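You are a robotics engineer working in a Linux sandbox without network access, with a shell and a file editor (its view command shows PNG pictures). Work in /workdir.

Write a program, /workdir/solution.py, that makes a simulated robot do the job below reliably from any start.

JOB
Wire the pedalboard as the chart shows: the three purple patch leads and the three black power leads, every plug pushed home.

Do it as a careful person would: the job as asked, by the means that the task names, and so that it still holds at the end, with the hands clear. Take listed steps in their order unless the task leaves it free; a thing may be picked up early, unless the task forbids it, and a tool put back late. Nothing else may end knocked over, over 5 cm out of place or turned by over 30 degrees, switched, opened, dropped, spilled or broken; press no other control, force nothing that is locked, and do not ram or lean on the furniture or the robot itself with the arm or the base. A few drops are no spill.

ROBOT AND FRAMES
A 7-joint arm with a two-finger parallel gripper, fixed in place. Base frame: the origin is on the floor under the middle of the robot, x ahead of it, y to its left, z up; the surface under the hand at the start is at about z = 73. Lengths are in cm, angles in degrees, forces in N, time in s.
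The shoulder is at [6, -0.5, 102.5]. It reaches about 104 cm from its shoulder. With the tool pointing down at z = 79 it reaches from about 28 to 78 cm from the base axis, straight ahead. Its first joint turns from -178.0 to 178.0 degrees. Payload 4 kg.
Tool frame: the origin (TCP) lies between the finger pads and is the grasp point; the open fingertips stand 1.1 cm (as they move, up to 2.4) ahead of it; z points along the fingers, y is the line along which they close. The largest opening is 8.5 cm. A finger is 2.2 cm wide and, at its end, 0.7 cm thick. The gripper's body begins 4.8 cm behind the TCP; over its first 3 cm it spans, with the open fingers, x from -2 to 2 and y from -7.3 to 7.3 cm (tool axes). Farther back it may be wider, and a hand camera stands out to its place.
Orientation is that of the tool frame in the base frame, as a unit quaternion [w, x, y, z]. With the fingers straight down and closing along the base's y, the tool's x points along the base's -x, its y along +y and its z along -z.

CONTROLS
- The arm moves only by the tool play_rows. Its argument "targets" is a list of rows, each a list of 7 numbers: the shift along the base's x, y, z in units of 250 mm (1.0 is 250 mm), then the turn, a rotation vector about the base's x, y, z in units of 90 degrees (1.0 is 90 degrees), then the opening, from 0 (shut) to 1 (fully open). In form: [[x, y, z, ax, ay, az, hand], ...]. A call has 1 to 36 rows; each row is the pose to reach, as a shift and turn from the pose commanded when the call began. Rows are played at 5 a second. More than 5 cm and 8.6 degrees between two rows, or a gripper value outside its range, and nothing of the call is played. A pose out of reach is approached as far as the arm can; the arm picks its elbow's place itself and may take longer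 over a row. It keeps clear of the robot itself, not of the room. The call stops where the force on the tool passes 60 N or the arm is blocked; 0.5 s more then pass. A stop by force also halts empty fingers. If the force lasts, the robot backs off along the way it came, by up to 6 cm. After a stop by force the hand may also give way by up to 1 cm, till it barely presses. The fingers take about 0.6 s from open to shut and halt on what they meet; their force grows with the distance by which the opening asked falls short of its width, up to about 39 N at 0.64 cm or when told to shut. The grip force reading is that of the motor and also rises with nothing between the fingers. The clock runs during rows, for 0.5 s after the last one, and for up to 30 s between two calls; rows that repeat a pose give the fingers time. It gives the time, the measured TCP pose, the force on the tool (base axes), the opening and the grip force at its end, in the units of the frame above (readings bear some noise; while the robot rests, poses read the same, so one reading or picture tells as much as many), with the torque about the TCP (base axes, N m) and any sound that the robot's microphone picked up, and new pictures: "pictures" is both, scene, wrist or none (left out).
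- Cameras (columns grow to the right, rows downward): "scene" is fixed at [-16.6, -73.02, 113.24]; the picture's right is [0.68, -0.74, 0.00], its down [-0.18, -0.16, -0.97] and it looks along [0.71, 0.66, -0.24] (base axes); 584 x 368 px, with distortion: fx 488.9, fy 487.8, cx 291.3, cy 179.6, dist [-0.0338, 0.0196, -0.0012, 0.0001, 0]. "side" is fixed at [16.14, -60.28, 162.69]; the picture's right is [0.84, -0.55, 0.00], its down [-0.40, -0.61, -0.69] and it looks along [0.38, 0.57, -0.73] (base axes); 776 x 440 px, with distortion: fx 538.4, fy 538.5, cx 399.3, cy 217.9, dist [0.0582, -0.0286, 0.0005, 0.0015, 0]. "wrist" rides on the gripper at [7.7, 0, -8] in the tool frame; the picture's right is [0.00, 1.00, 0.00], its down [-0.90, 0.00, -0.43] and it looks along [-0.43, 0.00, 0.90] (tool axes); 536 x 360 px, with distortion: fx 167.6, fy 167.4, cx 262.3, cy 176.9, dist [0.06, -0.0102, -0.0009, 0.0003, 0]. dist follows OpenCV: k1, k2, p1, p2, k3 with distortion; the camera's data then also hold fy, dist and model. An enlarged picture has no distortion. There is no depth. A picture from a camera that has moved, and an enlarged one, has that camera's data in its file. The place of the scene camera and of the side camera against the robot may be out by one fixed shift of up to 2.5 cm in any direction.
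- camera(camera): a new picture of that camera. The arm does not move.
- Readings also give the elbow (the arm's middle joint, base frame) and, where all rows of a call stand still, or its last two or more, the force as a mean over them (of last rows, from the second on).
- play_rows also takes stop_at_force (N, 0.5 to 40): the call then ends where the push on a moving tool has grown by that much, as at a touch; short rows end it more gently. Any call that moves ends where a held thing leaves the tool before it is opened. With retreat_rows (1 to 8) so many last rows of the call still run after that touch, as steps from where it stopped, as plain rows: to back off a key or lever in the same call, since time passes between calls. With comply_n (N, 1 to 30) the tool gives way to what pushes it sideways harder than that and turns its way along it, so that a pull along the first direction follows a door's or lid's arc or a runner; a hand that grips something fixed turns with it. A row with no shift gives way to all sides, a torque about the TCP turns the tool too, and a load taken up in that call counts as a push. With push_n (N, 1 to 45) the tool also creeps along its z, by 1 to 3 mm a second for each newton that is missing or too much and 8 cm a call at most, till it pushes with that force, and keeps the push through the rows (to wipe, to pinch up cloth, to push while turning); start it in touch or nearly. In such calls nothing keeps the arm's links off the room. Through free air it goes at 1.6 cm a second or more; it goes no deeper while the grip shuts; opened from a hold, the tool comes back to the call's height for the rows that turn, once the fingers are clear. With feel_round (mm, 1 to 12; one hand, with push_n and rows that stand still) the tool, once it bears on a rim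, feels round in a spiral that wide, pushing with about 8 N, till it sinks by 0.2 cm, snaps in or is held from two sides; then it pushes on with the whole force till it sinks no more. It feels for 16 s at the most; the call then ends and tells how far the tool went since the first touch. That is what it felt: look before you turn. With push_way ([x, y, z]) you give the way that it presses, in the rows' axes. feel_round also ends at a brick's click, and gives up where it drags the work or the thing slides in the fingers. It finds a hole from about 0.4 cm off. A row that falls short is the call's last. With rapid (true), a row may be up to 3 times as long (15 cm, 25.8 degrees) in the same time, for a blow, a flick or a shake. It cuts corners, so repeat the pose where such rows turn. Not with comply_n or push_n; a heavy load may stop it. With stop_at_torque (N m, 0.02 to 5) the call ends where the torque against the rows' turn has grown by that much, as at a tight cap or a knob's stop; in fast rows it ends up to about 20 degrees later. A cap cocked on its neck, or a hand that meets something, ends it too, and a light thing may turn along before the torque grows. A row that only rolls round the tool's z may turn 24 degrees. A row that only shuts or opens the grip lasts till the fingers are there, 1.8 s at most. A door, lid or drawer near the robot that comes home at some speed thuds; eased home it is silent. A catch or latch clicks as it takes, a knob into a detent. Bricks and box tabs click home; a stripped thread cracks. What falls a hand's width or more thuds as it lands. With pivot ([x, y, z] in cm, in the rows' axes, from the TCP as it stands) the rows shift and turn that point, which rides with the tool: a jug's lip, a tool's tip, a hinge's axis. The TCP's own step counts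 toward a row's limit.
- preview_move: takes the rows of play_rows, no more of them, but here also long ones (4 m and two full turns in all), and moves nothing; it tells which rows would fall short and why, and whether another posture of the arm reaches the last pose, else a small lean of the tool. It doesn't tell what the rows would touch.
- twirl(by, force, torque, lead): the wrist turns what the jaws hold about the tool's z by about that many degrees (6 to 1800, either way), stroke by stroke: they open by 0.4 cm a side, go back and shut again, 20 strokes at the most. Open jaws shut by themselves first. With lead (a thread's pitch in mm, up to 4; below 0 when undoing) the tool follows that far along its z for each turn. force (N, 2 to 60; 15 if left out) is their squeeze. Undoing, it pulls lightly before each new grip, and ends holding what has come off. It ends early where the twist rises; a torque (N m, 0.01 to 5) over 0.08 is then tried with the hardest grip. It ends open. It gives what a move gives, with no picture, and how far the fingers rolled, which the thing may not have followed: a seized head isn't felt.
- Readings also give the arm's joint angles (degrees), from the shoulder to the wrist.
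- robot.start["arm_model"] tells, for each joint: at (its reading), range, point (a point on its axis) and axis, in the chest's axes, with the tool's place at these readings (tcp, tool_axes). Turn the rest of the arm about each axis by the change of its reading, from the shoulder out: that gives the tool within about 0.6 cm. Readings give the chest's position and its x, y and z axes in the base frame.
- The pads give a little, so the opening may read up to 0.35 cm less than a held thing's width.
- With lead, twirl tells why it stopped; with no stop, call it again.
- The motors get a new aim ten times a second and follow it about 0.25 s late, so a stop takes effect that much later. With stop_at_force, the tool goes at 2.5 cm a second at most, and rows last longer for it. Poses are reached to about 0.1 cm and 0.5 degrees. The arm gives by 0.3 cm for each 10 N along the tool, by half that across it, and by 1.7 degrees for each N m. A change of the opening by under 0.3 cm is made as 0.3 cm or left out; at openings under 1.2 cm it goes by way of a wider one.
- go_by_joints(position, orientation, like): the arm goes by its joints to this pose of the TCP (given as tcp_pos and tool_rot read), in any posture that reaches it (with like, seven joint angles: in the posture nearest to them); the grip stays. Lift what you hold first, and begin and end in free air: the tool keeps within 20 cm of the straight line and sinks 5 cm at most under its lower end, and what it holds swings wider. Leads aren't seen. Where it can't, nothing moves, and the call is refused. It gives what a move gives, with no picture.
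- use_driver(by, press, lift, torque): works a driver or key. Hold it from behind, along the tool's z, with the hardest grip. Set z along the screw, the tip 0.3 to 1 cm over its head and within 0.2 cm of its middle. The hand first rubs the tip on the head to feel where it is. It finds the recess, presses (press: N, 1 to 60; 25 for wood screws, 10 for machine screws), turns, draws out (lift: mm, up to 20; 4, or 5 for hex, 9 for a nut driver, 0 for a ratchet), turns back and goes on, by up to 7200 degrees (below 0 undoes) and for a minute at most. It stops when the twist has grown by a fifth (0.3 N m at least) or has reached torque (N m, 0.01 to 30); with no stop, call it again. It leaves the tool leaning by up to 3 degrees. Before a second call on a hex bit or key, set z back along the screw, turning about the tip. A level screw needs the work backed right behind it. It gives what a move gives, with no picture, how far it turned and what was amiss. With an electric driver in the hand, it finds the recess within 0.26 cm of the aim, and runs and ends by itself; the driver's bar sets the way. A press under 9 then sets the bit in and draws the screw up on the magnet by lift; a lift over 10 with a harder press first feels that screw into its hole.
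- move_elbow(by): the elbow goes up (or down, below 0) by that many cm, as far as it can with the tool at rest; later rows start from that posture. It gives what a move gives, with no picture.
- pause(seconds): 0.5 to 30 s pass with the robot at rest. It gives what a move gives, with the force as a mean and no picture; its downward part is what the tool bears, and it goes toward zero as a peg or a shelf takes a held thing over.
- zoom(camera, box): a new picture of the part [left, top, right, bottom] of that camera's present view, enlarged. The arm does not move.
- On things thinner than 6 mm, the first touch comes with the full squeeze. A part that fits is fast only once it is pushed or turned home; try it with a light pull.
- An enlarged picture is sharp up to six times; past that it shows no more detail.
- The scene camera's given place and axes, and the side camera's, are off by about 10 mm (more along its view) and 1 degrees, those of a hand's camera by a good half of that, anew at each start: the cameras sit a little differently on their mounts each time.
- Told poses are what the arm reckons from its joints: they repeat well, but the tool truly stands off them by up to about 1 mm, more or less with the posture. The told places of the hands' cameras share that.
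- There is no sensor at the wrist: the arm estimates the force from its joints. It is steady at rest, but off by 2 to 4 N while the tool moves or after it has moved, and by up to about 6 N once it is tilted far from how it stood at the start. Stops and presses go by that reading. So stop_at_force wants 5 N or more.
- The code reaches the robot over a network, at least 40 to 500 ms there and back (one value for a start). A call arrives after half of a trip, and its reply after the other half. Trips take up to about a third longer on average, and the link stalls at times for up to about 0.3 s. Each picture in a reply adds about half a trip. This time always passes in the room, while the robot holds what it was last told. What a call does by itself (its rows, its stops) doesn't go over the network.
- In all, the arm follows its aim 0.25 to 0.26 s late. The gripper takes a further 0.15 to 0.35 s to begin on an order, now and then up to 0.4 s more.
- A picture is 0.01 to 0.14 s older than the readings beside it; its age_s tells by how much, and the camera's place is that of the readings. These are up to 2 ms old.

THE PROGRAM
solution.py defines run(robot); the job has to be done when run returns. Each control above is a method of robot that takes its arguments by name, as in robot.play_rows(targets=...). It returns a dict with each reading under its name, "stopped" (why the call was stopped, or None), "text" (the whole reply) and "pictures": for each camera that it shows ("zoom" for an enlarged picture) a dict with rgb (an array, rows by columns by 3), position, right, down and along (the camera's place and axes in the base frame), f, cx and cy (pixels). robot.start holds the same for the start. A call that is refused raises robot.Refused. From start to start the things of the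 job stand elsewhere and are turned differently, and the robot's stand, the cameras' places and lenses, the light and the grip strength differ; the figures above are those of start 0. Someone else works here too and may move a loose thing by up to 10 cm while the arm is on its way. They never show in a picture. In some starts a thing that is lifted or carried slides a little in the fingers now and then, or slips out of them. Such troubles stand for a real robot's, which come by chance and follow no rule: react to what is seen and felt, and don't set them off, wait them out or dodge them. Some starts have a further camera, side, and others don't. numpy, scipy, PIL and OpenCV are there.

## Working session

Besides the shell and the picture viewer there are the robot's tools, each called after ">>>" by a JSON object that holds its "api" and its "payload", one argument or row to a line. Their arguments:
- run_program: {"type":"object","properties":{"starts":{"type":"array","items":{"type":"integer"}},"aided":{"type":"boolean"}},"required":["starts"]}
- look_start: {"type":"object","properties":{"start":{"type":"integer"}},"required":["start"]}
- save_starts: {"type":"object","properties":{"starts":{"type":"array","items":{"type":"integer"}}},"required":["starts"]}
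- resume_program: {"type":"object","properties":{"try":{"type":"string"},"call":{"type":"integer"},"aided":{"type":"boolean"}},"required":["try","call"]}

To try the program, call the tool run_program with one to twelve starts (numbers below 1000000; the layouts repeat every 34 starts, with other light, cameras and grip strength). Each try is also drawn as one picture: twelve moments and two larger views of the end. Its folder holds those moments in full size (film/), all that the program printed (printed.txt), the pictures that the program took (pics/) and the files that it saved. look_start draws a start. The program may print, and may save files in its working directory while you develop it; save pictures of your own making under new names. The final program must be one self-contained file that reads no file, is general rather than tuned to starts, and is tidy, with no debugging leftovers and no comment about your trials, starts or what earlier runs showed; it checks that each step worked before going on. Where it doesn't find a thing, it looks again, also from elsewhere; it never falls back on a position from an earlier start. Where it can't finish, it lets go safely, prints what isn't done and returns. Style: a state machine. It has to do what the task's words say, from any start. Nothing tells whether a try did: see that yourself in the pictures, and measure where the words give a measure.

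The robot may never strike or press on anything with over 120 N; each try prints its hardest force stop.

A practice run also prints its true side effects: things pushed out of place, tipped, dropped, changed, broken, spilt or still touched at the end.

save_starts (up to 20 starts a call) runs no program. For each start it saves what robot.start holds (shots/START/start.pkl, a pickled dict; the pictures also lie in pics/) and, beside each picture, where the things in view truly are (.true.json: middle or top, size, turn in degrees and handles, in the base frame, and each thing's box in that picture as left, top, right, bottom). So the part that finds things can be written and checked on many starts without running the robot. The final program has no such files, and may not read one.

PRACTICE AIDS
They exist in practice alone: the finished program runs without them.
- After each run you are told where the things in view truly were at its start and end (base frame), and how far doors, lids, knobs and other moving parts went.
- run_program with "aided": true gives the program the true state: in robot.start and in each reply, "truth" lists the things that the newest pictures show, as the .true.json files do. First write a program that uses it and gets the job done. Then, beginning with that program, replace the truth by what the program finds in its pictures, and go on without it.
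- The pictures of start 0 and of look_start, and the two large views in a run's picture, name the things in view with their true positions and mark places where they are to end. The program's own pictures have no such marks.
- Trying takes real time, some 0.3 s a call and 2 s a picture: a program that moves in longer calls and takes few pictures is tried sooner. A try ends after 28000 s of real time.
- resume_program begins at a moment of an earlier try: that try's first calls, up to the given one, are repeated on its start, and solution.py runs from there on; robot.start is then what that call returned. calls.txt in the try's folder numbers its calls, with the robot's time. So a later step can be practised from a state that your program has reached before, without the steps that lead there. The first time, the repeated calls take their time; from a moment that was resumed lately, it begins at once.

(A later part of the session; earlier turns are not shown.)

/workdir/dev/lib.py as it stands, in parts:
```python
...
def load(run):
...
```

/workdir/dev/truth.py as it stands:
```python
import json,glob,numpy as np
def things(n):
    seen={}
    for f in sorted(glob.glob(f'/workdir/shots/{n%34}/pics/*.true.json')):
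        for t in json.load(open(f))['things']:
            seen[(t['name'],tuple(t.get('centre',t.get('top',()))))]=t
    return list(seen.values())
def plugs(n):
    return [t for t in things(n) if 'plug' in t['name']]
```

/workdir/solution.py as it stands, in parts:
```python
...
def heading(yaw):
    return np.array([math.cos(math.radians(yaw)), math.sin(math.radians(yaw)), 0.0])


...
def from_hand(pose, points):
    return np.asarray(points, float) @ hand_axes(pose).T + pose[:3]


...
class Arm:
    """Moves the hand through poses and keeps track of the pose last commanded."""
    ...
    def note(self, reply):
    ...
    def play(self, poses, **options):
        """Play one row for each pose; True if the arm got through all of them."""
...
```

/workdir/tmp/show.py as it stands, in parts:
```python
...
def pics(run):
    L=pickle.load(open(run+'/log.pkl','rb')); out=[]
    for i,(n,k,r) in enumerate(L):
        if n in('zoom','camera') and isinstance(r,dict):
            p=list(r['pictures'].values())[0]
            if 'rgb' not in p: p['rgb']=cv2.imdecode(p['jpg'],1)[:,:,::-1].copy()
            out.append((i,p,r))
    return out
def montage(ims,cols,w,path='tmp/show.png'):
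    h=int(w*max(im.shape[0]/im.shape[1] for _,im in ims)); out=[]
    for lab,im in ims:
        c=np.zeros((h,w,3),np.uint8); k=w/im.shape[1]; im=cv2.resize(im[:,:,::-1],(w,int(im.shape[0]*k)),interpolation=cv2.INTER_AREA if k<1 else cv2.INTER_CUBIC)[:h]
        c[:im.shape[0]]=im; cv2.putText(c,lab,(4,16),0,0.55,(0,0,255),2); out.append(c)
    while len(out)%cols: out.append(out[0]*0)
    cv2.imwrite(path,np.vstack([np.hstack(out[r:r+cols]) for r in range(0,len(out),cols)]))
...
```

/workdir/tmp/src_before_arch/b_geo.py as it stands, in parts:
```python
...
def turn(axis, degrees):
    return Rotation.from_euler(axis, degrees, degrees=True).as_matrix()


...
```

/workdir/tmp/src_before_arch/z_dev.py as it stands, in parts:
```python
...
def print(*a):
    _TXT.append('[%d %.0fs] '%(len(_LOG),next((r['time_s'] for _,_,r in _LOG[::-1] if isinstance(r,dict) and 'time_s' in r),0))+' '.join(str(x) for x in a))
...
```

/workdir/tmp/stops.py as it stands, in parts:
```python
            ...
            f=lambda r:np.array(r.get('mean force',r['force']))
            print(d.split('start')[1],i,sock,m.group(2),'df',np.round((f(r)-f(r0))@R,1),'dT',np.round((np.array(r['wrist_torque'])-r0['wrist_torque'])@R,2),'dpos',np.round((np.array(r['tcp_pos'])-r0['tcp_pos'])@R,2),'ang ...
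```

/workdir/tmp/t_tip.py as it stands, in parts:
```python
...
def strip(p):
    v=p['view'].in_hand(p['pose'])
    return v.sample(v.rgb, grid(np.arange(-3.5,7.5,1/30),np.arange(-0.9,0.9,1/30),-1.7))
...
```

>>> {"api": "run_program", "payload": {
  "starts": [61205,1020,20401,30602,51004,40803]
}}

```text
start 61205: the program ran to its end; ended at 690 s after 417 calls; force stops 0; side effects: none; picture: runs/026_start61205/film.png
truly, at the start (base frame, cm): purple patch lead middle [75.0, 27.3, 73.3]; purple jack plug middle [75.4, 16.2, 73.6], turned 171.0 degrees; purple jack plug middle [71.3, 16.9, 73.6], turned 171.0 degrees; purple patch lead middle [43.5, 20.6, 74.5]; purple jack plug middle [54.4, 22.7, 74.8], turned -90.0 degrees; purple jack plug middle [54.3, 18.5, 74.8], turned -90.0 degrees; purple patch lead middle [33.4, 6.2, 74.5]; purple jack plug middle [35.5, -4.6, 74.8], turned 180.0 degrees; purple jack plug middle [31.3, -4.6, 74.8], turned 180.0 degrees; black power lead middle [33.3, -32.0, 74.5]; black power plug middle [31.2, -20.7, 74.8], turned 0.0 degrees; black power plug middle [35.4, -20.8, 74.8], turned 0.0 degrees; black power lead middle [69.6, -49.9, 73.3]; black power plug middle [68.4, -38.6, 73.6], turned -5.0 degrees; black power plug middle [72.6, -38.9, 73.6], turned -5.0 degrees; black power lead middle [44.1, -45.4, 74.5]
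truly, at the end (base frame, cm): purple patch lead middle [36.4, 6.4, 76.5]; purple jack plug middle [46.8, 9.1, 78.5], turned -90.0 degrees; purple jack plug middle [46.9, 4.2, 78.5], turned -90.0 degrees; purple patch lead middle [36.2, -25.7, 76.8]; purple jack plug middle [46.7, -23.8, 78.5], turned -90.0 degrees; purple jack plug middle [46.7, -28.2, 78.5], turned -90.0 degrees; purple patch lead middle [37.1, -9.7, 76.4]; purple jack plug middle [46.8, -2.0, 78.5], turned -90.0 degrees; purple jack plug middle [46.6, -17.6, 78.5], turned -91.0 degrees; black power lead middle [35.5, -13.5, 76.4]; black power plug middle [46.1, -6.7, 78.5], turned -90.0 degrees; black power plug middle [46.0, -20.7, 78.5], turned -91.0 degrees; black power lead middle [36.0, -5.4, 77.1]; black power plug middle [46.1, -12.9, 78.5], turned -91.0 degrees; black power plug middle [46.1, 1.1, 78.5], turned -92.0 degrees; black power lead middle [36.5, -20.4, 76.6]
[418 690s] All six leads are plugged in.

start 1020: the program ran to its end; ended at 908 s after 469 calls; force stops 0; side effects: none; picture: runs/026_start1020/film.png
truly, at the start (base frame, cm): purple patch lead middle [74.1, 40.4, 73.3]; purple jack plug middle [70.8, 29.9, 73.6], turned 151.0 degrees; purple jack plug middle [67.1, 31.9, 73.6], turned 151.0 degrees; purple patch lead middle [44.2, 37.0, 74.5]; purple jack plug middle [55.1, 38.9, 74.8], turned -91.0 degrees; purple jack plug middle [55.0, 34.7, 74.8], turned -91.0 degrees; purple patch lead middle [33.8, 22.8, 74.5]; purple jack plug middle [35.7, 12.0, 74.8], turned 179.0 degrees; purple jack plug middle [31.5, 12.0, 74.8], turned 179.0 degrees; black power lead middle [33.0, -15.3, 74.5]; black power plug middle [31.1, -4.1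, 74.8], turned -1.0 degrees; black power plug middle [35.3, -4.2, 74.8], turned -1.0 degrees; black power lead middle [68.6, -38.9, 73.3]; black power plug middle [71.4, -27.8, 73.6], turned -25.0 degrees; black power plug middle [75.2, -29.6, 73.6], turned -25.0 degrees; black power lead middle [43.5, -29.0, 74.5]
truly, at the end (base frame, cm): purple patch lead middle [36.8, 23.1, 76.4]; purple jack plug middle [47.2, 25.5, 78.5], turned -91.0 degrees; purple jack plug middle [47.1, 20.6, 78.5], turned -91.0 degrees; purple patch lead middle [35.9, -9.2, 76.7]; purple jack plug middle [46.4, -7.4, 78.5], turned -92.0 degrees; purple jack plug middle [46.3, -11.8, 78.5], turned -91.0 degrees; purple patch lead middle [37.3, 6.8, 76.4]; purple jack plug middle [47.0, 14.4, 78.5], turned -91.0 degrees; purple jack plug middle [46.6, -1.2, 78.5], turned -92.0 degrees; black power lead middle [35.5, 3.1, 76.4]; black power plug middle [46.2, 9.7, 78.5], turned -91.0 degrees; black power plug middle [45.9, -4.3, 78.5], turned -92.0 degrees; black power lead middle [37.4, 10.0, 77.1]; black power plug middle [46.1, 3.5, 78.5], turned 88.0 degrees; black power plug middle [46.4, 17.4, 78.5], turned 91.0 degrees; black power lead middle [36.4, -3.9, 76.6]
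[470 908s] All six leads are plugged in.

start 20401: the program ran to its end; ended at 1264 s after 627 calls; force stops 0; side effects: none; picture: runs/026_start20401/film.png
truly, at the start (base frame, cm): purple patch lead middle [18.1, 78.9, 73.3]; purple jack plug middle [29.0, 76.8, 73.6], turned -112.0 degrees; purple jack plug middle [27.4, 72.9, 73.6], turned -112.0 degrees; purple patch lead middle [11.7, 57.7, 74.5]; purple jack plug middle [18.0, 66.7, 74.8], turned -46.0 degrees; purple jack plug middle [20.9, 63.7, 74.8], turned -46.0 degrees; purple patch lead middle [14.5, 40.3, 74.5]; purple jack plug middle [23.6, 34.0, 74.8], turned -136.0 degrees; purple jack plug middle [20.5, 31.1, 74.8], turned -136.0 degrees; black power lead middle [41.0, 12.9, 74.5]; black power plug middle [31.7, 19.5, 74.8], turned 44.0 degrees; black power plug middle [34.8, 22.4, 74.8], turned 44.0 degrees; black power lead middle [77.2, 30.0, 73.3]; black power plug middle [66.5, 33.9, 73.6], turned 59.0 degrees; black power plug middle [68.6, 37.5, 73.6], turned 59.0 degrees; black power lead middle [58.1, 10.7, 74.5]
truly, at the end (base frame, cm): purple patch lead middle [17.3, 42.7, 76.5]; purple jack plug middle [25.5, 48.2, 78.5], turned -46.0 degrees; purple jack plug middle [22.2, 51.8, 78.5], turned -46.0 degrees; purple patch lead middle [38.7, 19.3, 76.7]; purple jack plug middle [44.9, 28.0, 78.5], turned -46.0 degrees; purple jack plug middle [48.0, 24.9, 78.5], turned -46.0 degrees; purple patch lead middle [28.6, 31.3, 76.4]; purple jack plug middle [29.8, 43.7, 78.5], turned -46.0 degrees; purple jack plug middle [40.7, 32.6, 78.5], turned -46.0 degrees; black power lead middle [29.8, 27.7, 76.3]; black power plug middle [32.6, 39.9,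 78.5], turned -46.0 degrees; black power plug middle [42.3, 29.8, 78.5], turned -47.0 degrees; black power lead middle [25.6, 33.9, 76.7]; black power plug middle [36.9, 35.4, 78.5], turned -46.0 degrees; black power plug middle [27.2, 45.5, 78.5], turned 139.0 degrees; black power lead middle [35.3, 23.3, 76.5]
[628 1264s] All six leads are plugged in.

start 30602: the program ran to its end; ended at 1221 s after 518 calls; force stops 0; side effects: none; picture: runs/026_start30602/film.png
truly, at the start (base frame, cm): purple patch lead middle [66.4, 33.3, 73.3]; purple jack plug middle [72.3, 24.1, 73.6], turned -159.0 degrees; purple jack plug middle [68.4, 22.5, 73.6], turned -159.0 degrees; purple patch lead middle [44.2, 21.2, 74.5]; purple jack plug middle [55.0, 23.4, 74.8], turned -90.0 degrees; purple jack plug middle [55.0, 19.2, 74.8], turned -90.0 degrees; purple patch lead middle [34.2, 6.7, 74.5]; purple jack plug middle [36.3, -4.1, 74.8], turned 180.0 degrees; purple jack plug middle [32.1, -4.1, 74.8], turned -180.0 degrees; black power lead middle [34.3, -31.4, 74.5]; black power plug middle [32.1, -20.2, 74.8], turned 0.0 degrees; black power plug middle [36.3, -20.2, 74.8], turned 0.0 degrees; black power lead middle [77.7, -42.1, 73.3]; black power plug middle [71.0, -32.9, 73.6], turned 25.0 degrees; black power plug middle [74.8, -31.1, 73.6], turned 25.0 degrees; black power lead middle [45.1, -44.8, 74.5]
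truly, at the end (base frame, cm): purple patch lead middle [37.2, 7.0, 76.5]; purple jack plug middle [47.6, 9.7, 78.5], turned -90.0 degrees; purple jack plug middle [47.6, 4.8, 78.5], turned -90.0 degrees; purple patch lead middle [37.1, -25.2, 76.8]; purple jack plug middle [47.7, -23.2, 78.5], turned -90.0 degrees; purple jack plug middle [47.6, -27.6, 78.5], turned -90.0 degrees; purple patch lead middle [39.3, -9.9, 77.2]; purple jack plug middle [47.6, -17.0, 78.5], turned -90.0 degrees; purple jack plug middle [47.6, -1.4, 78.5], turned -89.0 degrees; black power lead middle [36.4, -12.9, 76.3]; black power plug middle [46.9, -6.1, 78.5], turned -90.0 degrees; black power plug middle [46.9, -20.1, 78.5], turned -91.0 degrees; black power lead middle [36.5, -6.3, 76.8]; black power plug middle [46.9, 1.7, 78.5], turned -93.0 degrees; black power plug middle [46.9, -12.2, 78.5], turned 88.0 degrees; black power lead middle [37.6, -18.9, 76.4]
[519 1221s] All six leads are plugged in.

start 51004: the program ran to its end; ended at 1172 s after 539 calls; force stops 0; side effects: none; picture: runs/026_start51004/film.png
truly, at the start (base frame, cm): purple patch lead middle [34.1, 80.5, 73.3]; purple jack plug middle [42.0, 72.8, 73.6], turned -145.0 degrees; purple jack plug middle [38.6, 70.4, 73.6], turned -145.0 degrees; purple patch lead middle [17.6, 56.5, 74.5]; purple jack plug middle [23.8, 65.6, 74.8], turned -45.0 degrees; purple jack plug middle [26.7, 62.7, 74.8], turned -45.0 degrees; purple patch lead middle [20.8, 39.2, 74.5]; purple jack plug middle [30.0, 33.0, 74.8], turned -135.0 degrees; purple jack plug middle [27.0, 30.1, 74.8], turned -135.0 degrees; black power lead middle [47.9, 12.3, 74.5]; black power plug middle [38.4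, 18.7, 74.8], turned 45.0 degrees; black power plug middle [41.4, 21.6, 74.8], turned 45.0 degrees; black power lead middle [83.2, 21.4, 73.3]; black power plug middle [76.8, 30.9, 73.6], turned 23.0 degrees; black power plug middle [80.6, 32.6, 73.6], turned 23.0 degrees; black power lead middle [65.0, 10.5, 74.5]
truly, at the end (base frame, cm): purple patch lead middle [22.7, 41.5, 76.5]; purple jack plug middle [28.1, 50.7, 78.5], turned -45.0 degrees; purple jack plug middle [31.6, 47.3, 78.5], turned -45.0 degrees; purple patch lead middle [45.6, 19.2, 76.7]; purple jack plug middle [54.5, 24.4, 78.5], turned -45.0 degrees; purple jack plug middle [51.4, 27.5, 78.5], turned -45.0 degrees; purple patch lead middle [34.7, 30.6, 76.4]; purple jack plug middle [36.0, 42.9, 78.5], turned -45.0 degrees; purple jack plug middle [47.0, 31.9, 78.5], turned -45.0 degrees; black power lead middle [37.4, 27.5, 76.6]; black power plug middle [48.7, 29.2, 78.5], turned -47.0 degrees; black power plug middle [38.9, 39.1, 78.5], turned -44.0 degrees; black power lead middle [32.1, 31.3, 76.8]; black power plug middle [33.3, 44.6, 78.5], turned 139.0 degrees; black power plug middle [43.2, 34.7, 78.5], turned 139.0 degrees; black power lead middle [41.9, 22.7, 76.4]
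[540 1172s] All six leads are plugged in.

start 40803: the program ran to its end; ended at 970 s after 473 calls; force stops 0; side effects: none; picture: runs/026_start40803/film.png
truly, at the start (base frame, cm): purple patch lead middle [71.6, 45.2, 73.3]; purple jack plug middle [78.4, 36.5, 73.6], turned -153.0 degrees; purple jack plug middle [74.6, 34.6, 73.6], turned -153.0 degrees; purple patch lead middle [43.5, 46.7, 74.5]; purple jack plug middle [54.3, 48.8, 74.8], turned -90.0 degrees; purple jack plug middle [54.2, 44.6, 74.8], turned -90.0 degrees; purple patch lead middle [33.3, 32.3, 74.5]; purple jack plug middle [35.4, 21.5, 74.8], turned 180.0 degrees; purple jack plug middle [31.2, 21.5, 74.8], turned 180.0 degrees; black power lead middle [33.1, -5.8, 74.5]; black power plug middle [31.1, 5.4, 74.8], turned 0.0 degrees; black power plug middle [35.3, 5.4, 74.8], turned 0.0 degrees; black power lead middle [71.8, -31.0, 73.3]; black power plug middle [69.1, -19.9, 73.6], turned 3.0 degrees; black power plug middle [73.3, -19.7, 73.6], turned 3.0 degrees; black power lead middle [43.9, -19.3, 74.5]
truly, at the end (base frame, cm): purple patch lead middle [37.3, 34.8, 76.9]; purple jack plug middle [46.7, 35.2, 78.5], turned 89.0 degrees; purple jack plug middle [46.6, 30.3, 78.5], turned -90.0 degrees; purple patch lead middle [36.1, 0.2, 76.4]; purple jack plug middle [46.6, 2.3, 78.5], turned -91.0 degrees; purple jack plug middle [46.4, -2.1, 78.5], turned -90.0 degrees; purple patch lead middle [37.0, 16.3, 76.4]; purple jack plug middle [46.7, 24.1, 78.5], turned -90.0 degrees; purple jack plug middle [46.6, 8.5, 78.5], turned -91.0 degrees; black power lead middle [35.4, 12.7, 76.4]; black power plug middle [46.0, 19.4, 78.5], turned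 -90.0 degrees; black power plug middle [45.9, 5.4, 78.5], turned -91.0 degrees; black power lead middle [35.4, 20.4, 76.5]; black power plug middle [46.0, 27.2, 78.5], turned -91.0 degrees; black power plug middle [45.9, 13.2, 78.5], turned -91.0 degrees; black power lead middle [37.7, 5.6, 77.0]
[474 970s] All six leads are plugged in.
```

```bash
cd /workdir && python3 tmp/odd.py 026 | sed 's/c[0-9]* in hand[^|]*| *//g; s/c[0-9]* !![^|]*| *//g; s/c[0-9]* gripped[^|]*| *//g; s/ short [^|]*//g; s/ back [0-9]*//g' | cut -c1-900; grep -h "BOOST 18V plug" runs/026_start61205/notes.txt; python3 - <<'E'
import sys; sys.path.insert(0,'tmp')
from show import *
import glob,os
ims=[]
for s in (1020,20401,30602,51004):
    f=sorted(glob.glob(f'runs/026_start{s}/film/*'),key=os.path.getmtime); 
    P=pics(f'runs/026_start{s}'); ims+= [(f'{s}',P[-k][1]['rgb']) for k in (3,2,1)]
montage(ims,6,320)
E
```

```text
== 026_start1020 c273 grasp False [ 0. 0. -7.]| c277 put down [ -0. -35. 1.] 67 | c316 FAULT start over BOOST 18V | c319 draw out POWER 18V 1.12 | c320 heard pop | c384 grasp False [-180. 0. 0.]| c388 put down [ 9. 29. 1.] -72
== 026_start20401 c156 POWER 12V plug [ 7.7 -33.6 0.6] -2 free 0.41 -1 score 0.51 0.64 | c230 stop 1.24 15 | c231 MISS PHASER OUT | c238 stop 1.26 15 | c239 MISS PHASER OUT | c246 MISS PHASER OUT | c253 stop 1.19 15 | c254 MISS PHASER OUT | c261 MISS PHASER OUT | c264 put down [-12. -21. 1.] -30 | c294 stop 1.25 15 | c295 MISS PHASER OUT | c302 stop 1.25 15 | c303 MISS PHASER OUT | c310 MISS PHASER OUT | c317 stop 1.21 15 | c318 MISS PHASER OUT | c325 MISS PHASER OUT | c328 put down [ -7. -28. 1.] 0 | c341 PHASER OUT plug [ -7.2 -28.1 0.7] 0 free 0.40 -8 score 0.72 1.05 PROPPED | c404 grasp False [ 0. -10. 0.]| c408 put down [ 6. -32. 1.] 75 | c421 POWER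 18V plug [ 5.7 -31.3 0.6] 110 free -0.01 -5 score 0.69 0.72 | c446 FAULT start over BOOST 18V | c449 draw out POWER 18V 1.12 | c450 heard pop | c512 grasp False [ 0. -10. 7.]| c516 put down [ 9. 30. 1.] -65 | c567 FAULT start over INPUT 
== 026_start30602 c73 FAULT start over BOOST OUT | c76 draw out PHASER IN 1.27 | c77 heard pop | c98 stop 1.82 15 | c99 press 2.18 20 2 | c100 MISS PHASER IN | c281 PHASER OUT plug [-11.5 -2.3 0.7] -166 free 0.85 -4 score 0.27 0.43 PROPPED | c363 grasp False [ 0. -10. -7.]| c367 put down [ -0. -32. 1.] 55 | c422 BOOST 18V plug [-10.3 8.9 0.6] 69 free 0.24 -6 score 0.74 0.91 PROPPED
== 026_start40803 c182 FAULT start over REVERB 12V | c185 draw out POWER 12V 1.12 | c186 heard pop | c273 stop 2.10 15 | c389 grasp False [20. 10. 7.]| c393 put down [-0. 28. 1.] -43
== 026_start51004 c126 FAULT start over PHASER 9V | c129 draw out POWER 9V 1.09 | c130 heard pop | c291 FAULT start over REVERB IN | c294 draw out PHASER OUT 1.28 | c295 heard pop | c359 grasp False [-48. 32. 0.]| c363 put down [ 3. -41. 1.] 21 | c418 BOOST 18V plug [-11.7 6.4 0.6] 88 free 0.37 -16 score 0.61 0.77 PROPPED | c454 grasp False [ 0. -18. 7.]| c458 put down [ 8. 31. 1.] -69
== 026_start61205 c274 no grasp | c289 grasp False [ 0. 0. -7.]| c293 put down [ 9. -33. 1.] 55
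[335 557s] BOOST 18V plug [-12.1  17.    0.6] 84 free -0.08 -3 score 0.90 0.91 
```

View /workdir/runs/026_start20401/film.png

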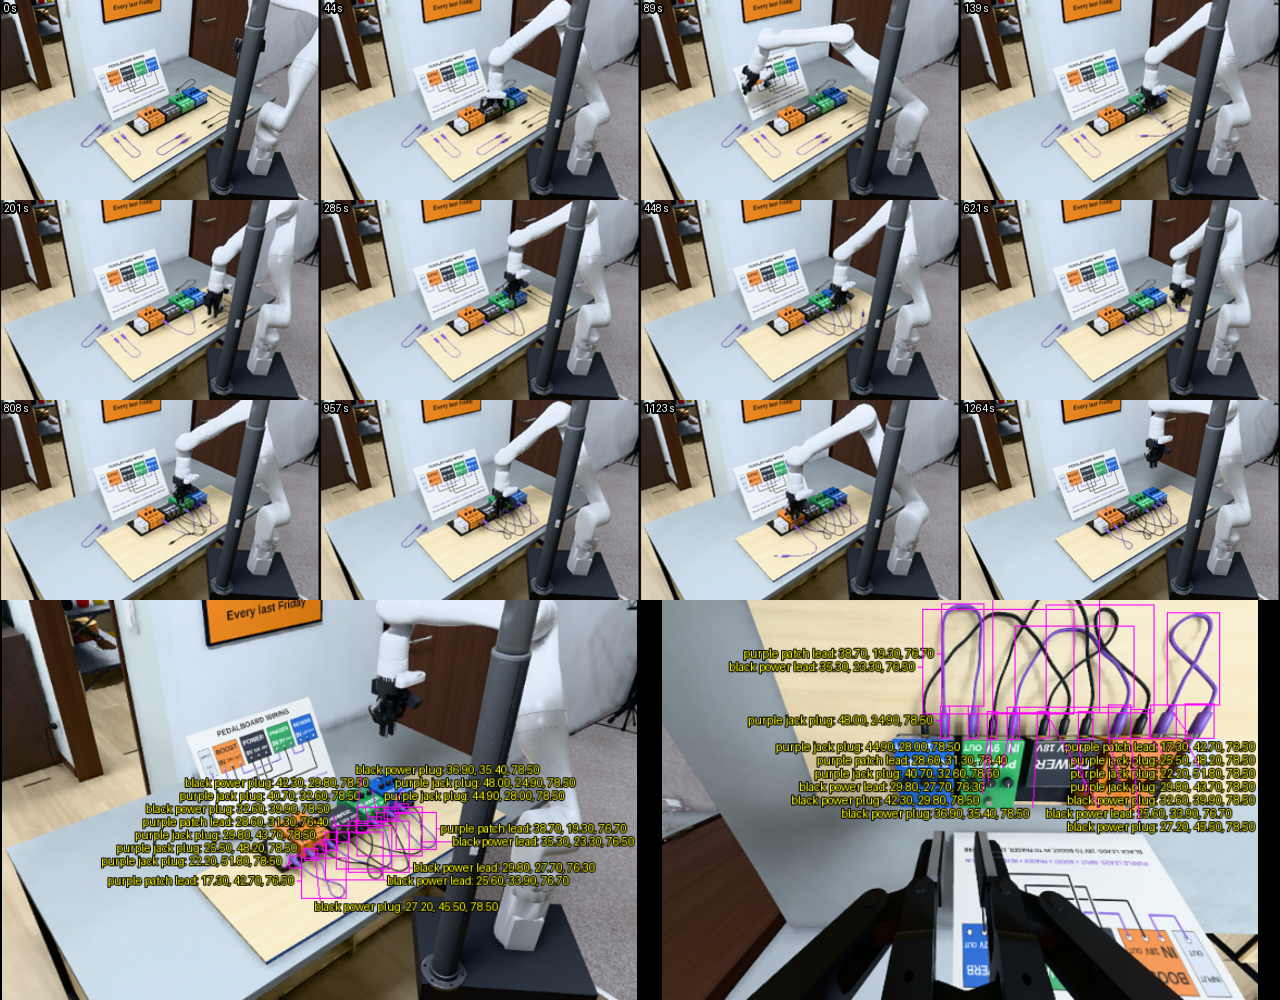

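```bash
cd /workdir && awk -F'[[ ]' '$2>=205 && $2<=365' runs/026_start20401/notes.txt | grep -v -E "MISS|socket" | cut -c1-110 | awk 'NR<=9 || NR>=14' | grep -v "in hand" | head -40; grep -h "POWER 18V plug" runs/026_start1020/notes.txt runs/026_start20401/notes.txt | cut -c1-70; python3 tmp/show.py 4 440 026_start20401:219,227,235,283,291,341,348,356
```

```text
[211 393s] PHASER OUT plug [ 5.5 32.6  0.7] 0 free 0.29 0 score 1.00 1.05 
[216 402s]    grasp True [0. 0. 0.] short -0.06 width 1.27
[218 403s]    gripped 0.06 d-0.09 y0.00 (0.7 1.2) 1.27 
[229 433s]    stop 0.87 9
[230 435s]    stop 1.24 15
[237 445s]    stop 1.21 9
[238 447s]    stop 1.26 15
[253 468s]    stop 1.19 15
[260 477s]    stop 0.13 9
[264 482s]    put down [-12. -21.   1.] -30 back 11
[270 495s]    follow 1.00 [-0.06  0.03] 0.05
[276 504s] PHASER OUT plug [-12.3 -20.9   0.7] -32 free 0.28 -7 score 0.83 1.04 
[281 512s]    grasp True [0. 0. 0.] short -0.05 width 1.27
[283 514s]    gripped 0.16 d0.04 y0.02 (0.8 1.2) 1.27 
[293 539s]    stop 1.21 9
[294 541s]    stop 1.25 15
[301 551s]    stop 1.21 9
[302 553s]    stop 1.25 15
[309 562s]    stop 0.34 9
[316 572s]    stop 1.19 9
[317 574s]    stop 1.21 15
[324 584s]    stop 0.25 9
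[328 589s]    put down [ -7. -28.   1.] 0 back 11
[335 604s]    follow 1.00 [-0.03  0.  ] 0.02
[341 613s] PHASER OUT plug [ -7.2 -28.1   0.7] 0 free 0.40 -8 score 0.72 1.05 PROPPED
[346 621s]    grasp True [ 0. -8.  0.] short -0.08 width 1.27
[348 622s]    gripped 0.10 d-0.14 y0.00 (0.9 1.2) 1.27 
[358 647s]    stop 1.95 9
[359 650s]    press 2.94 11 7 snap
[268 466s] POWER 18V plug [ 28.8 -36.3  -0.6] 67 free 0.00 -3 score 0.
[290 507s] POWER 18V plug [ -1.1 -35.1   0.6] 106 free 0.05 4 score 0.
[351 660s] POWER 18V plug [-13.4  27.6   0.6] 88 free -0.12 -3 score 0
[396 710s] POWER 18V plug [ 23.6 -24.5  -0.6] 105 free 0.33 -10 score 
[421 759s] POWER 18V plug [  5.7 -31.3   0.6] 110 free -0.01 -5 score 
[481 917s] POWER 18V plug [-11.1  24.8   0.6] 74 free 0.07 -3 score 0.
```

View /workdir/tmp/show.png

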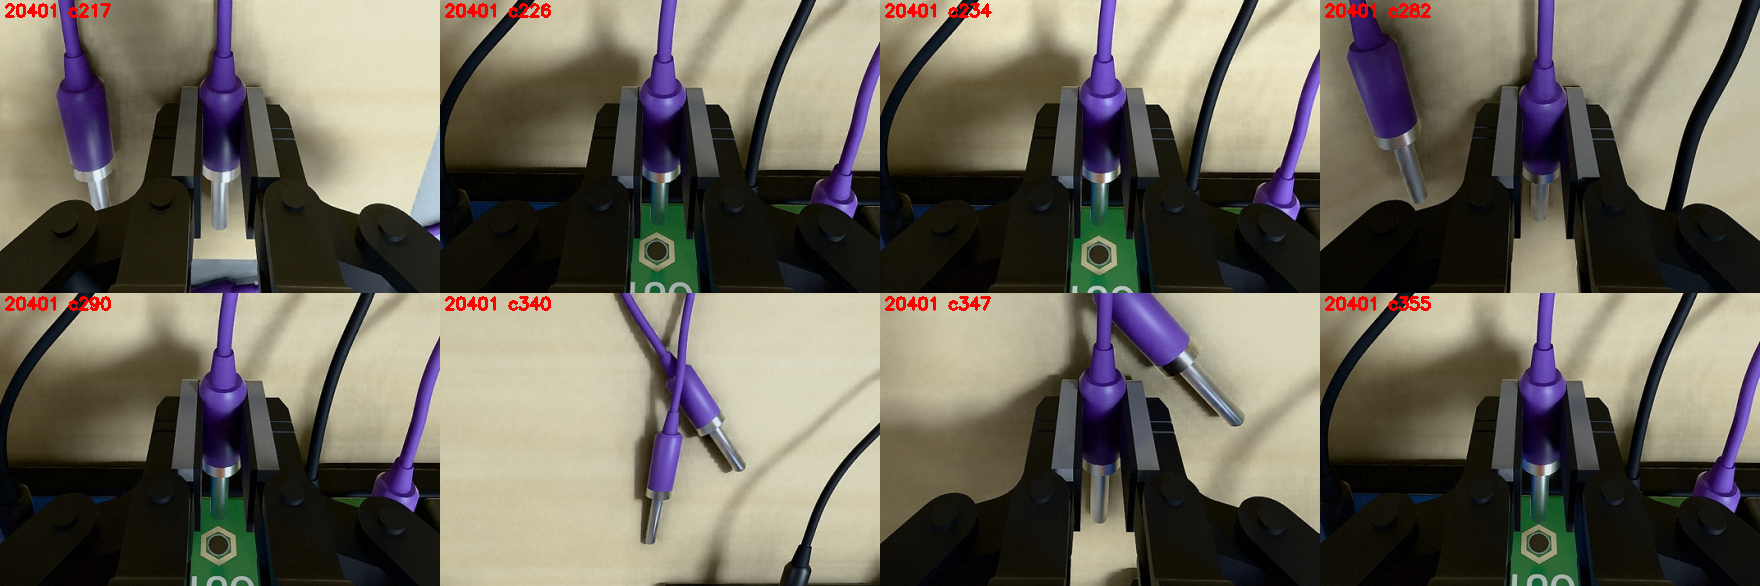

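```bash
cd /workdir && python3 - <<'E'
import sys; sys.path.insert(0,'dev')
from lib import *
import re
def rows(run):
    L=pickle.load(open(f'runs/{run}/log.pkl','rb')); S=pickle.load(open(f'runs/{run}/state.pkl','rb')); R=turn('z',S['yaw'])
    T=open(f'runs/{run}/notes.txt').read().split('\n'); out=[]
    for j,l in enumerate(T):
        m=re.match(r'\[(\d+) \d+s\] +stop ([\d.-]+) 9',l)
        if not m or float(m.group(2))<0.7: continue
        c=int(m.group(1))-1; a,b=L[c-1][2],L[c][2]
        nxt=' '.join(x.split('] ')[-1].strip() for x in T[j+1:j+4]); nxt=nxt.split('MISS')[0]+'MISS' if 'MISS' in nxt.split('snap')[0] else nxt.split('snap')[0]+'snap'
        out.append((run,c,float(m.group(2)),(np.array(b['force'])-a['force'])@R,(np.array(b['wrist_torque'])-a['wrist_torque'])@R,nxt))
    return out
A=[]
for d in sorted(glob.glob('runs/02[3456]_start*')):
    try: A+=rows(os.path.basename(d))
    except Exception as e: pass
ok=[a for a in A if 'MISS' not in a[5] and ' 15' not in a[5] and a[2]>1.5]
print(len(ok),'ok: fz',np.percentile([a[3][2] for a in ok],[1,10,50,90,99]),'ty',np.percentile([a[4][1] for a in ok],[1,10,50,90,99]))
for a in A:
    if 'MISS' in a[5] or ' 15' in a[5]: print(a[0][:3]+a[0][9:],a[1],a[2],np.round(a[3]),'ty %.2f'%a[4][1],a[5][:60].replace('press','p').replace('stop','s'))
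E
```

```text
231 ok: fz [-4.1  -2.1  -0.6   0.7   1.77] ty [-0.45 -0.22  0.    0.24  0.51]
02350 246 1.46 [ 1.  1. -1.] ty -0.23 s 2.11 15 p 2.88 11 0 p 3.06 11 1 snap
02352 356 1.46 [-1. -0. -1.] ty -0.42 s 2.03 15 p 2.83 11 5 p 3.06 12 5 snap
02457 64 1.45 [ 2. -0.  1.] ty 0.02 s 2.06 15 p 2.91 9 6 snap
02459 221 1.57 [ 3. -0. -5.] ty 0.32 p 2.63 15 2 p 2.74 15 2 p 2.98 14 2snap
02463 64 1.37 [ 2.  2. -1.] ty -0.09 s 2.06 15 p 3.07 10 3 snap
02465 248 1.55 [ 2. -0. -1.] ty 0.16 s 1.97 15 p 2.83 8 -4 p 2.97 9 -5 snap
02466 377 1.42 [ 4.  1. -0.] ty 0.17 s 2.04 15 p 3.05 10 3 snap
02466 403 1.21 [-1. -1.  0.] ty -0.02 s 2.07 15 p 3.07 12 5 snap
0251020 245 1.19 [-2. -0.  2.] ty -0.26 s 2.05 15 p 3.03 9 6 snap
025112210 64 1.32 [ 2.  2. -1.] ty 0.07 s 1.91 15 p 2.76 12 2 p 3.01 12 0 snap
025122411 222 1.45 [ 2. -0. -1.] ty -0.22 s 2.03 15 p 2.85 9 4 p 3.00 9 4 snap
02520401 89 1.36 [-0.  1. -0.] ty -0.41 s 1.97 15 p 2.90 11 6 snap
02530602 78 1.68 [ 3.  1. -6.] ty 0.28 p 2.31 20 0 MISS
02530602 86 1.32 [-0.  0.  0.] ty 0.08 s 2.16 15 p 2.94 12 7 p 3.29 10 6 snap
02540803 226 1.92 [-1.  0.  0.] ty -0.19 p 2.20 22 5 MISS
02540803 234 0.88 [ 2.  1. -4.] ty 0.15 s 1.89 15 p 3.00 9 1 p 3.24 10 0 snap
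02561205 225 1.4 [-1. -0. -0.] ty 0.06 s 1.88 15 p 2.14 21 3 MISS
02581607 248 1.49 [-0. -0. -0.] ty -0.14 s 2.07 15 p 2.82 10 -2 p 3.06 9 -1 snap
02620401 228 0.87 [ 1. -1.  2.] ty 0.03 s 1.24 15 MISS
02620401 236 1.21 [ 0. -0. -5.] ty 0.34 s 1.26 15 MISS
02620401 251 1.16 [ 1. -3. -2.] ty 0.28 s 1.19 15 MISS
02620401 292 1.21 [-2.  2.  0.] ty -0.45 s 1.25 15 MISS
02620401 300 1.21 [-1. -1. -3.] ty -0.17 s 1.25 15 MISS
02620401 315 1.19 [ 0. -2. -4.] ty 0.25 s 1.21 15 MISS
02630602 96 1.52 [ 2. -0. -1.] ty 0.09 s 1.82 15 p 2.18 20 2 MISS
02640803 271 1.11 [-1.  1. -5.] ty 0.50 s 2.10 15 p 2.92 11 -6 p 3.13 11 -6 snap
```

```bash
cd /workdir && python3 - <<'E'
import pickle
for r in ('026_start20401','025_start40803','025_start61205','026_start30602'):
    S=pickle.load(open(f'runs/{r}/state.pkl','rb')); print(r,S['origin'],S['yaw'])
E
cat src/[a-y]_*.py > solution.py; cat >> solution.py <<'E'

def run(robot):
    arm=Arm.__new__(Arm); arm.robot=robot; arm.opening=0.0; arm.aim=np.zeros(6); arm.sounds=''; arm.note(robot.start); arm.aim=arm.pose
    yaw=arm.pose[3]; ahead=np.r_[heading(yaw),0,0,0]; start=arm.pose.copy(); out=[]
    mouth=np.array([3.3,0,-1.7]); spot=from_hand(start,mouth)
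    f0=arm.force.copy()
    def rep(t): out.append('%s d%.2f F%s w%.2f %s'%(t,(arm.pose-start)@ahead,np.round((arm.force)@turn('z',yaw)),arm.width,arm.sounds.strip()))
    rep('start')
    for k in range(2):
        base=arm.pose.copy(); base[3:]=start[3:]; base[:3]=start[:3]+ahead[:3]*((arm.pose-start)@ahead)
        for leans in ((0,0,0,0),(1.5,3,4.5,4.5),(2,0,-2,-3,-3),(-1,1,1.5,0,0)):
            poses=[]
            for lean in leans:
                p=base+np.r_[0,0,0,0,lean,0]; p[:3]+=from_hand(base,mouth)-from_hand(p,mouth)+0.7*ahead[:3]; poses.append(p)
            arm.play(poses); rep(str(leans[-1]))
        if 'snap' in arm.sounds: break
    print('\n'.join(out))
E
```

```text
026_start20401 [35.50028324 38.43506406 74.2       ] 43.9264534375
025_start40803 [46.8689461  16.35096512 74.14      ] -0.4173028124999999
025_start61205 [ 37.23356316 -14.01650016  74.16      ] 19.693953437500003
026_start30602 [47.76425082 -9.26868918 74.15      ] 0.029006249999999983
```

>>> {"api": "resume_program", "payload": {
  "try": "026_start20401",
  "call": 229
}}

```text
start 20401: the program ran to its end; ended at 448 s after 8 calls; force stops 0; side effects: pedal patch1 a is still touched; picture: runs/027_start20401/film.png
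truly, at the start (base frame, cm): purple patch lead middle [18.1, 78.9, 73.3]; purple jack plug middle [29.0, 76.8, 73.6], turned -112.0 degrees; purple jack plug middle [27.4, 72.9, 73.6], turned -112.0 degrees; purple patch lead middle [11.7, 57.7, 74.5]; purple jack plug middle [18.0, 66.7, 74.8], turned -46.0 degrees; purple jack plug middle [20.9, 63.7, 74.8], turned -46.0 degrees; purple patch lead middle [14.5, 40.3, 74.5]; purple jack plug middle [23.6, 34.0, 74.8], turned -136.0 degrees; purple jack plug middle [20.5, 31.1, 74.8], turned -136.0 degrees; black power lead middle [41.0, 12.9, 74.5]; black power plug middle [31.7, 19.5, 74.8], turned 44.0 degrees; black power plug middle [34.8, 22.4, 74.8], turned 44.0 degrees; black power lead middle [77.2, 30.0, 73.3]; black power plug middle [66.5, 33.9, 73.6], turned 59.0 degrees; black power plug middle [68.6, 37.5, 73.6], turned 59.0 degrees; black power lead middle [58.1, 10.7, 74.5]
truly, at the end (base frame, cm): purple patch lead middle [18.1, 78.9, 73.3]; purple jack plug middle [29.0, 76.8, 73.6], turned -112.0 degrees; purple jack plug middle [27.4, 72.9, 73.6], turned -112.0 degrees; purple patch lead middle [35.1, 17.5, 75.6]; purple jack plug middle [44.2, 27.3, 78.5], turned -46.0 degrees; purple jack plug middle [44.9, 10.7, 74.8], turned -99.0 degrees; purple patch lead middle [28.3, 31.4, 76.4]; purple jack plug middle [29.8, 43.7, 78.5], turned -46.0 degrees; purple jack plug middle [40.7, 32.5, 78.5], turned -46.0 degrees; black power lead middle [29.7, 27.7, 76.4]; black power plug middle [32.6, 39.9, 78.5], turned -45.0 degrees; black power plug middle [42.3, 29.8, 78.5], turned -47.0 degrees; black power lead middle [77.2, 30.0, 73.3]; black power plug middle [66.5, 33.9, 73.6], turned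 59.0 degrees; black power plug middle [68.6, 37.5, 73.6], turned 59.0 degrees; black power lead middle [35.2, 23.3, 76.8]
start d0.00 F[-2.  1.  2.] w1.27 
0 d0.04 F[-13.   3.   9.] w1.27 
4.5 d0.49 F[-2.  2.  4.] w1.27 
-3 d0.71 F[-3.  3. -2.] w1.27 
0 d0.64 F[-2.  2.  0.] w1.27 
0 d0.83 F[-9.  2.  3.] w1.27 
4.5 d0.74 F[-8.  3.  6.] w1.27 
-3 d0.95 F[-10.   2.   0.] w1.27 
0 d0.92 F[-8.  2.  4.] w1.27
```

>>> {"api": "resume_program", "payload": {
  "try": "025_start40803",
  "call": 226
}}

```text
start 40803: the program ran to its end; ended at 391 s after 8 calls; force stops 0; side effects: pedal patch1 a is still touched; picture: runs/028_start40803/film.png
truly, at the start (base frame, cm): purple patch lead middle [71.6, 45.2, 73.3]; purple jack plug middle [78.4, 36.5, 73.6], turned -153.0 degrees; purple jack plug middle [74.6, 34.6, 73.6], turned -153.0 degrees; purple patch lead middle [43.5, 46.7, 74.5]; purple jack plug middle [54.3, 48.8, 74.8], turned -90.0 degrees; purple jack plug middle [54.2, 44.6, 74.8], turned -90.0 degrees; purple patch lead middle [33.3, 32.3, 74.5]; purple jack plug middle [35.4, 21.5, 74.8], turned 180.0 degrees; purple jack plug middle [31.2, 21.5, 74.8], turned 180.0 degrees; black power lead middle [33.1, -5.8, 74.5]; black power plug middle [31.1, 5.4, 74.8], turned 0.0 degrees; black power plug middle [35.3, 5.4, 74.8], turned 0.0 degrees; black power lead middle [71.8, -31.0, 73.3]; black power plug middle [69.1, -19.9, 73.6], turned 3.0 degrees; black power plug middle [73.3, -19.7, 73.6], turned 3.0 degrees; black power lead middle [43.9, -19.3, 74.5]
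truly, at the end (base frame, cm): purple patch lead middle [71.6, 45.2, 73.3]; purple jack plug middle [78.4, 36.5, 73.6], turned -153.0 degrees; purple jack plug middle [74.6, 34.6, 73.6], turned -153.0 degrees; purple patch lead middle [32.3, 0.8, 75.6]; purple jack plug middle [45.5, 2.3, 78.5], turned -90.0 degrees; purple jack plug middle [35.4, -11.0, 74.8], turned -142.0 degrees; purple patch lead middle [37.0, 16.4, 76.4]; purple jack plug middle [46.7, 24.1, 78.5], turned -90.0 degrees; purple jack plug middle [46.6, 8.5, 78.5], turned -91.0 degrees; black power lead middle [35.3, 12.7, 76.2]; black power plug middle [45.9, 19.4, 78.5], turned -91.0 degrees; black power plug middle [45.8, 5.5, 78.5], turned -92.0 degrees; black power lead middle [71.8, -31.0, 73.3]; black power plug middle [69.1, -19.9, 73.6], turned 3.0 degrees; black power plug middle [73.3, -19.7, 73.6], turned 3.0 degrees; black power lead middle [36.3, 5.7, 76.7]
start d0.00 F[-0.  0.  0.] w1.27 
0 d0.01 F[-12.   1.   4.] w1.27 
4.5 d0.03 F[-8. -0.  3.] w1.27 
-3 d0.27 F[-8. -2. -2.] w1.27 
0 d0.22 F[-5. -1. -1.] w1.27 
0 d0.22 F[-8. -1.  1.] w1.27 
4.5 d0.11 F[-8. -1.  5.] w1.27 
-3 d0.34 F[-11.   0.  -2.] w1.27 
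0 d0.30 F[-9.  0. -2.] w1.27
```

```bash
cd /workdir && sed -i 's/+0.7\*ahead\[:3\]; poses/+1.15*ahead[:3]; poses/; s/(1.5,3,4.5,4.5),(2,0,-2,-3,-3),(-1,1,1.5,0,0)/(1.5,3,4,4),(2,0,-2,-4,-4),(-2,0,2,1,0,0)/' solution.py
```

```text
(no output)
```

>>> {"api": "resume_program", "payload": {
  "try": "025_start40803",
  "call": 226
}}

```text
start 40803: the program ran to its end; ended at 391 s after 8 calls; force stops 0; side effects: pedal patch1 a is still touched; picture: runs/029_start40803/film.png
truly, at the start (base frame, cm): purple patch lead middle [71.6, 45.2, 73.3]; purple jack plug middle [78.4, 36.5, 73.6], turned -153.0 degrees; purple jack plug middle [74.6, 34.6, 73.6], turned -153.0 degrees; purple patch lead middle [43.5, 46.7, 74.5]; purple jack plug middle [54.3, 48.8, 74.8], turned -90.0 degrees; purple jack plug middle [54.2, 44.6, 74.8], turned -90.0 degrees; purple patch lead middle [33.3, 32.3, 74.5]; purple jack plug middle [35.4, 21.5, 74.8], turned 180.0 degrees; purple jack plug middle [31.2, 21.5, 74.8], turned 180.0 degrees; black power lead middle [33.1, -5.8, 74.5]; black power plug middle [31.1, 5.4, 74.8], turned 0.0 degrees; black power plug middle [35.3, 5.4, 74.8], turned 0.0 degrees; black power lead middle [71.8, -31.0, 73.3]; black power plug middle [69.1, -19.9, 73.6], turned 3.0 degrees; black power plug middle [73.3, -19.7, 73.6], turned 3.0 degrees; black power lead middle [43.9, -19.3, 74.5]
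truly, at the end (base frame, cm): purple patch lead middle [71.6, 45.2, 73.3]; purple jack plug middle [78.4, 36.5, 73.6], turned -153.0 degrees; purple jack plug middle [74.6, 34.6, 73.6], turned -153.0 degrees; purple patch lead middle [33.0, 0.9, 75.6]; purple jack plug middle [46.4, 2.3, 78.5], turned -90.0 degrees; purple jack plug middle [35.4, -11.0, 74.8], turned -142.0 degrees; purple patch lead middle [37.1, 16.4, 76.4]; purple jack plug middle [46.7, 24.1, 78.5], turned -90.0 degrees; purple jack plug middle [46.6, 8.5, 78.5], turned -91.0 degrees; black power lead middle [35.4, 12.7, 76.2]; black power plug middle [45.9, 19.4, 78.5], turned -91.0 degrees; black power plug middle [45.8, 5.4, 78.5], turned -92.0 degrees; black power lead middle [71.8, -31.0, 73.3]; black power plug middle [69.1, -19.9, 73.6], turned 3.0 degrees; black power plug middle [73.3, -19.7, 73.6], turned 3.0 degrees; black power lead middle [36.3, 5.7, 76.6]
start d0.00 F[-0.  0.  0.] w1.27 
0 d0.05 F[-18.   2.   6.] w1.27 
4 d0.18 F[-12.  -0.   5.] w1.27 
-4 d0.47 F[-12.  -1.  -3.] w1.27 
0 d0.58 F[-8.  0. -2.] w1.27 
0 d1.09 F[-10.   0.   0.] w1.27 
4 d1.01 F[-9.  1.  6.] w1.27 
-4 d1.28 F[-9.  1. -7.] w1.27 
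0 d1.24 F[-7.  1. -1.] w1.27 snap
```

>>> {"api": "resume_program", "payload": {
  "try": "026_start20401",
  "call": 229
}}

```text
start 20401: the program ran to its end; ended at 448 s after 8 calls; force stops 0; side effects: pedal patch1 a is still touched; picture: runs/030_start20401/film.png
truly, at the start (base frame, cm): purple patch lead middle [18.1, 78.9, 73.3]; purple jack plug middle [29.0, 76.8, 73.6], turned -112.0 degrees; purple jack plug middle [27.4, 72.9, 73.6], turned -112.0 degrees; purple patch lead middle [11.7, 57.7, 74.5]; purple jack plug middle [18.0, 66.7, 74.8], turned -46.0 degrees; purple jack plug middle [20.9, 63.7, 74.8], turned -46.0 degrees; purple patch lead middle [14.5, 40.3, 74.5]; purple jack plug middle [23.6, 34.0, 74.8], turned -136.0 degrees; purple jack plug middle [20.5, 31.1, 74.8], turned -136.0 degrees; black power lead middle [41.0, 12.9, 74.5]; black power plug middle [31.7, 19.5, 74.8], turned 44.0 degrees; black power plug middle [34.8, 22.4, 74.8], turned 44.0 degrees; black power lead middle [77.2, 30.0, 73.3]; black power plug middle [66.5, 33.9, 73.6], turned 59.0 degrees; black power plug middle [68.6, 37.5, 73.6], turned 59.0 degrees; black power lead middle [58.1, 10.7, 74.5]
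truly, at the end (base frame, cm): purple patch lead middle [18.1, 78.9, 73.3]; purple jack plug middle [29.0, 76.8, 73.6], turned -112.0 degrees; purple jack plug middle [27.4, 72.9, 73.6], turned -112.0 degrees; purple patch lead middle [35.4, 17.8, 75.6]; purple jack plug middle [44.6, 27.8, 78.5], turned -46.0 degrees; purple jack plug middle [44.9, 10.7, 74.8], turned -99.0 degrees; purple patch lead middle [28.3, 31.4, 76.4]; purple jack plug middle [29.8, 43.7, 78.5], turned -46.0 degrees; purple jack plug middle [40.7, 32.5, 78.5], turned -46.0 degrees; black power lead middle [29.7, 27.7, 76.4]; black power plug middle [32.6, 39.9, 78.5], turned -46.0 degrees; black power plug middle [42.3, 29.8, 78.5], turned -47.0 degrees; black power lead middle [77.2, 30.0, 73.3]; black power plug middle [66.5, 33.9, 73.6], turned 59.0 degrees; black power plug middle [68.6, 37.5, 73.6], turned 59.0 degrees; black power lead middle [35.2, 23.3, 76.7]
start d0.00 F[-2.  1.  2.] w1.27 
0 d0.64 F[-11.   2.   6.] w1.27 
4 d0.69 F[-7.  3.  4.] w1.27 
-4 d0.91 F[-6.  2. -2.] w1.27 
0 d0.82 F[-5.  0.  2.] w1.27 
0 d1.31 F[-12.   1.   4.] w1.27 
4 d1.24 F[-10.   1.   8.] w1.27 
-4 d1.58 F[-7.  1. -0.] w1.27 
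0 d1.53 F[-8.  2.  3.] w1.27
```

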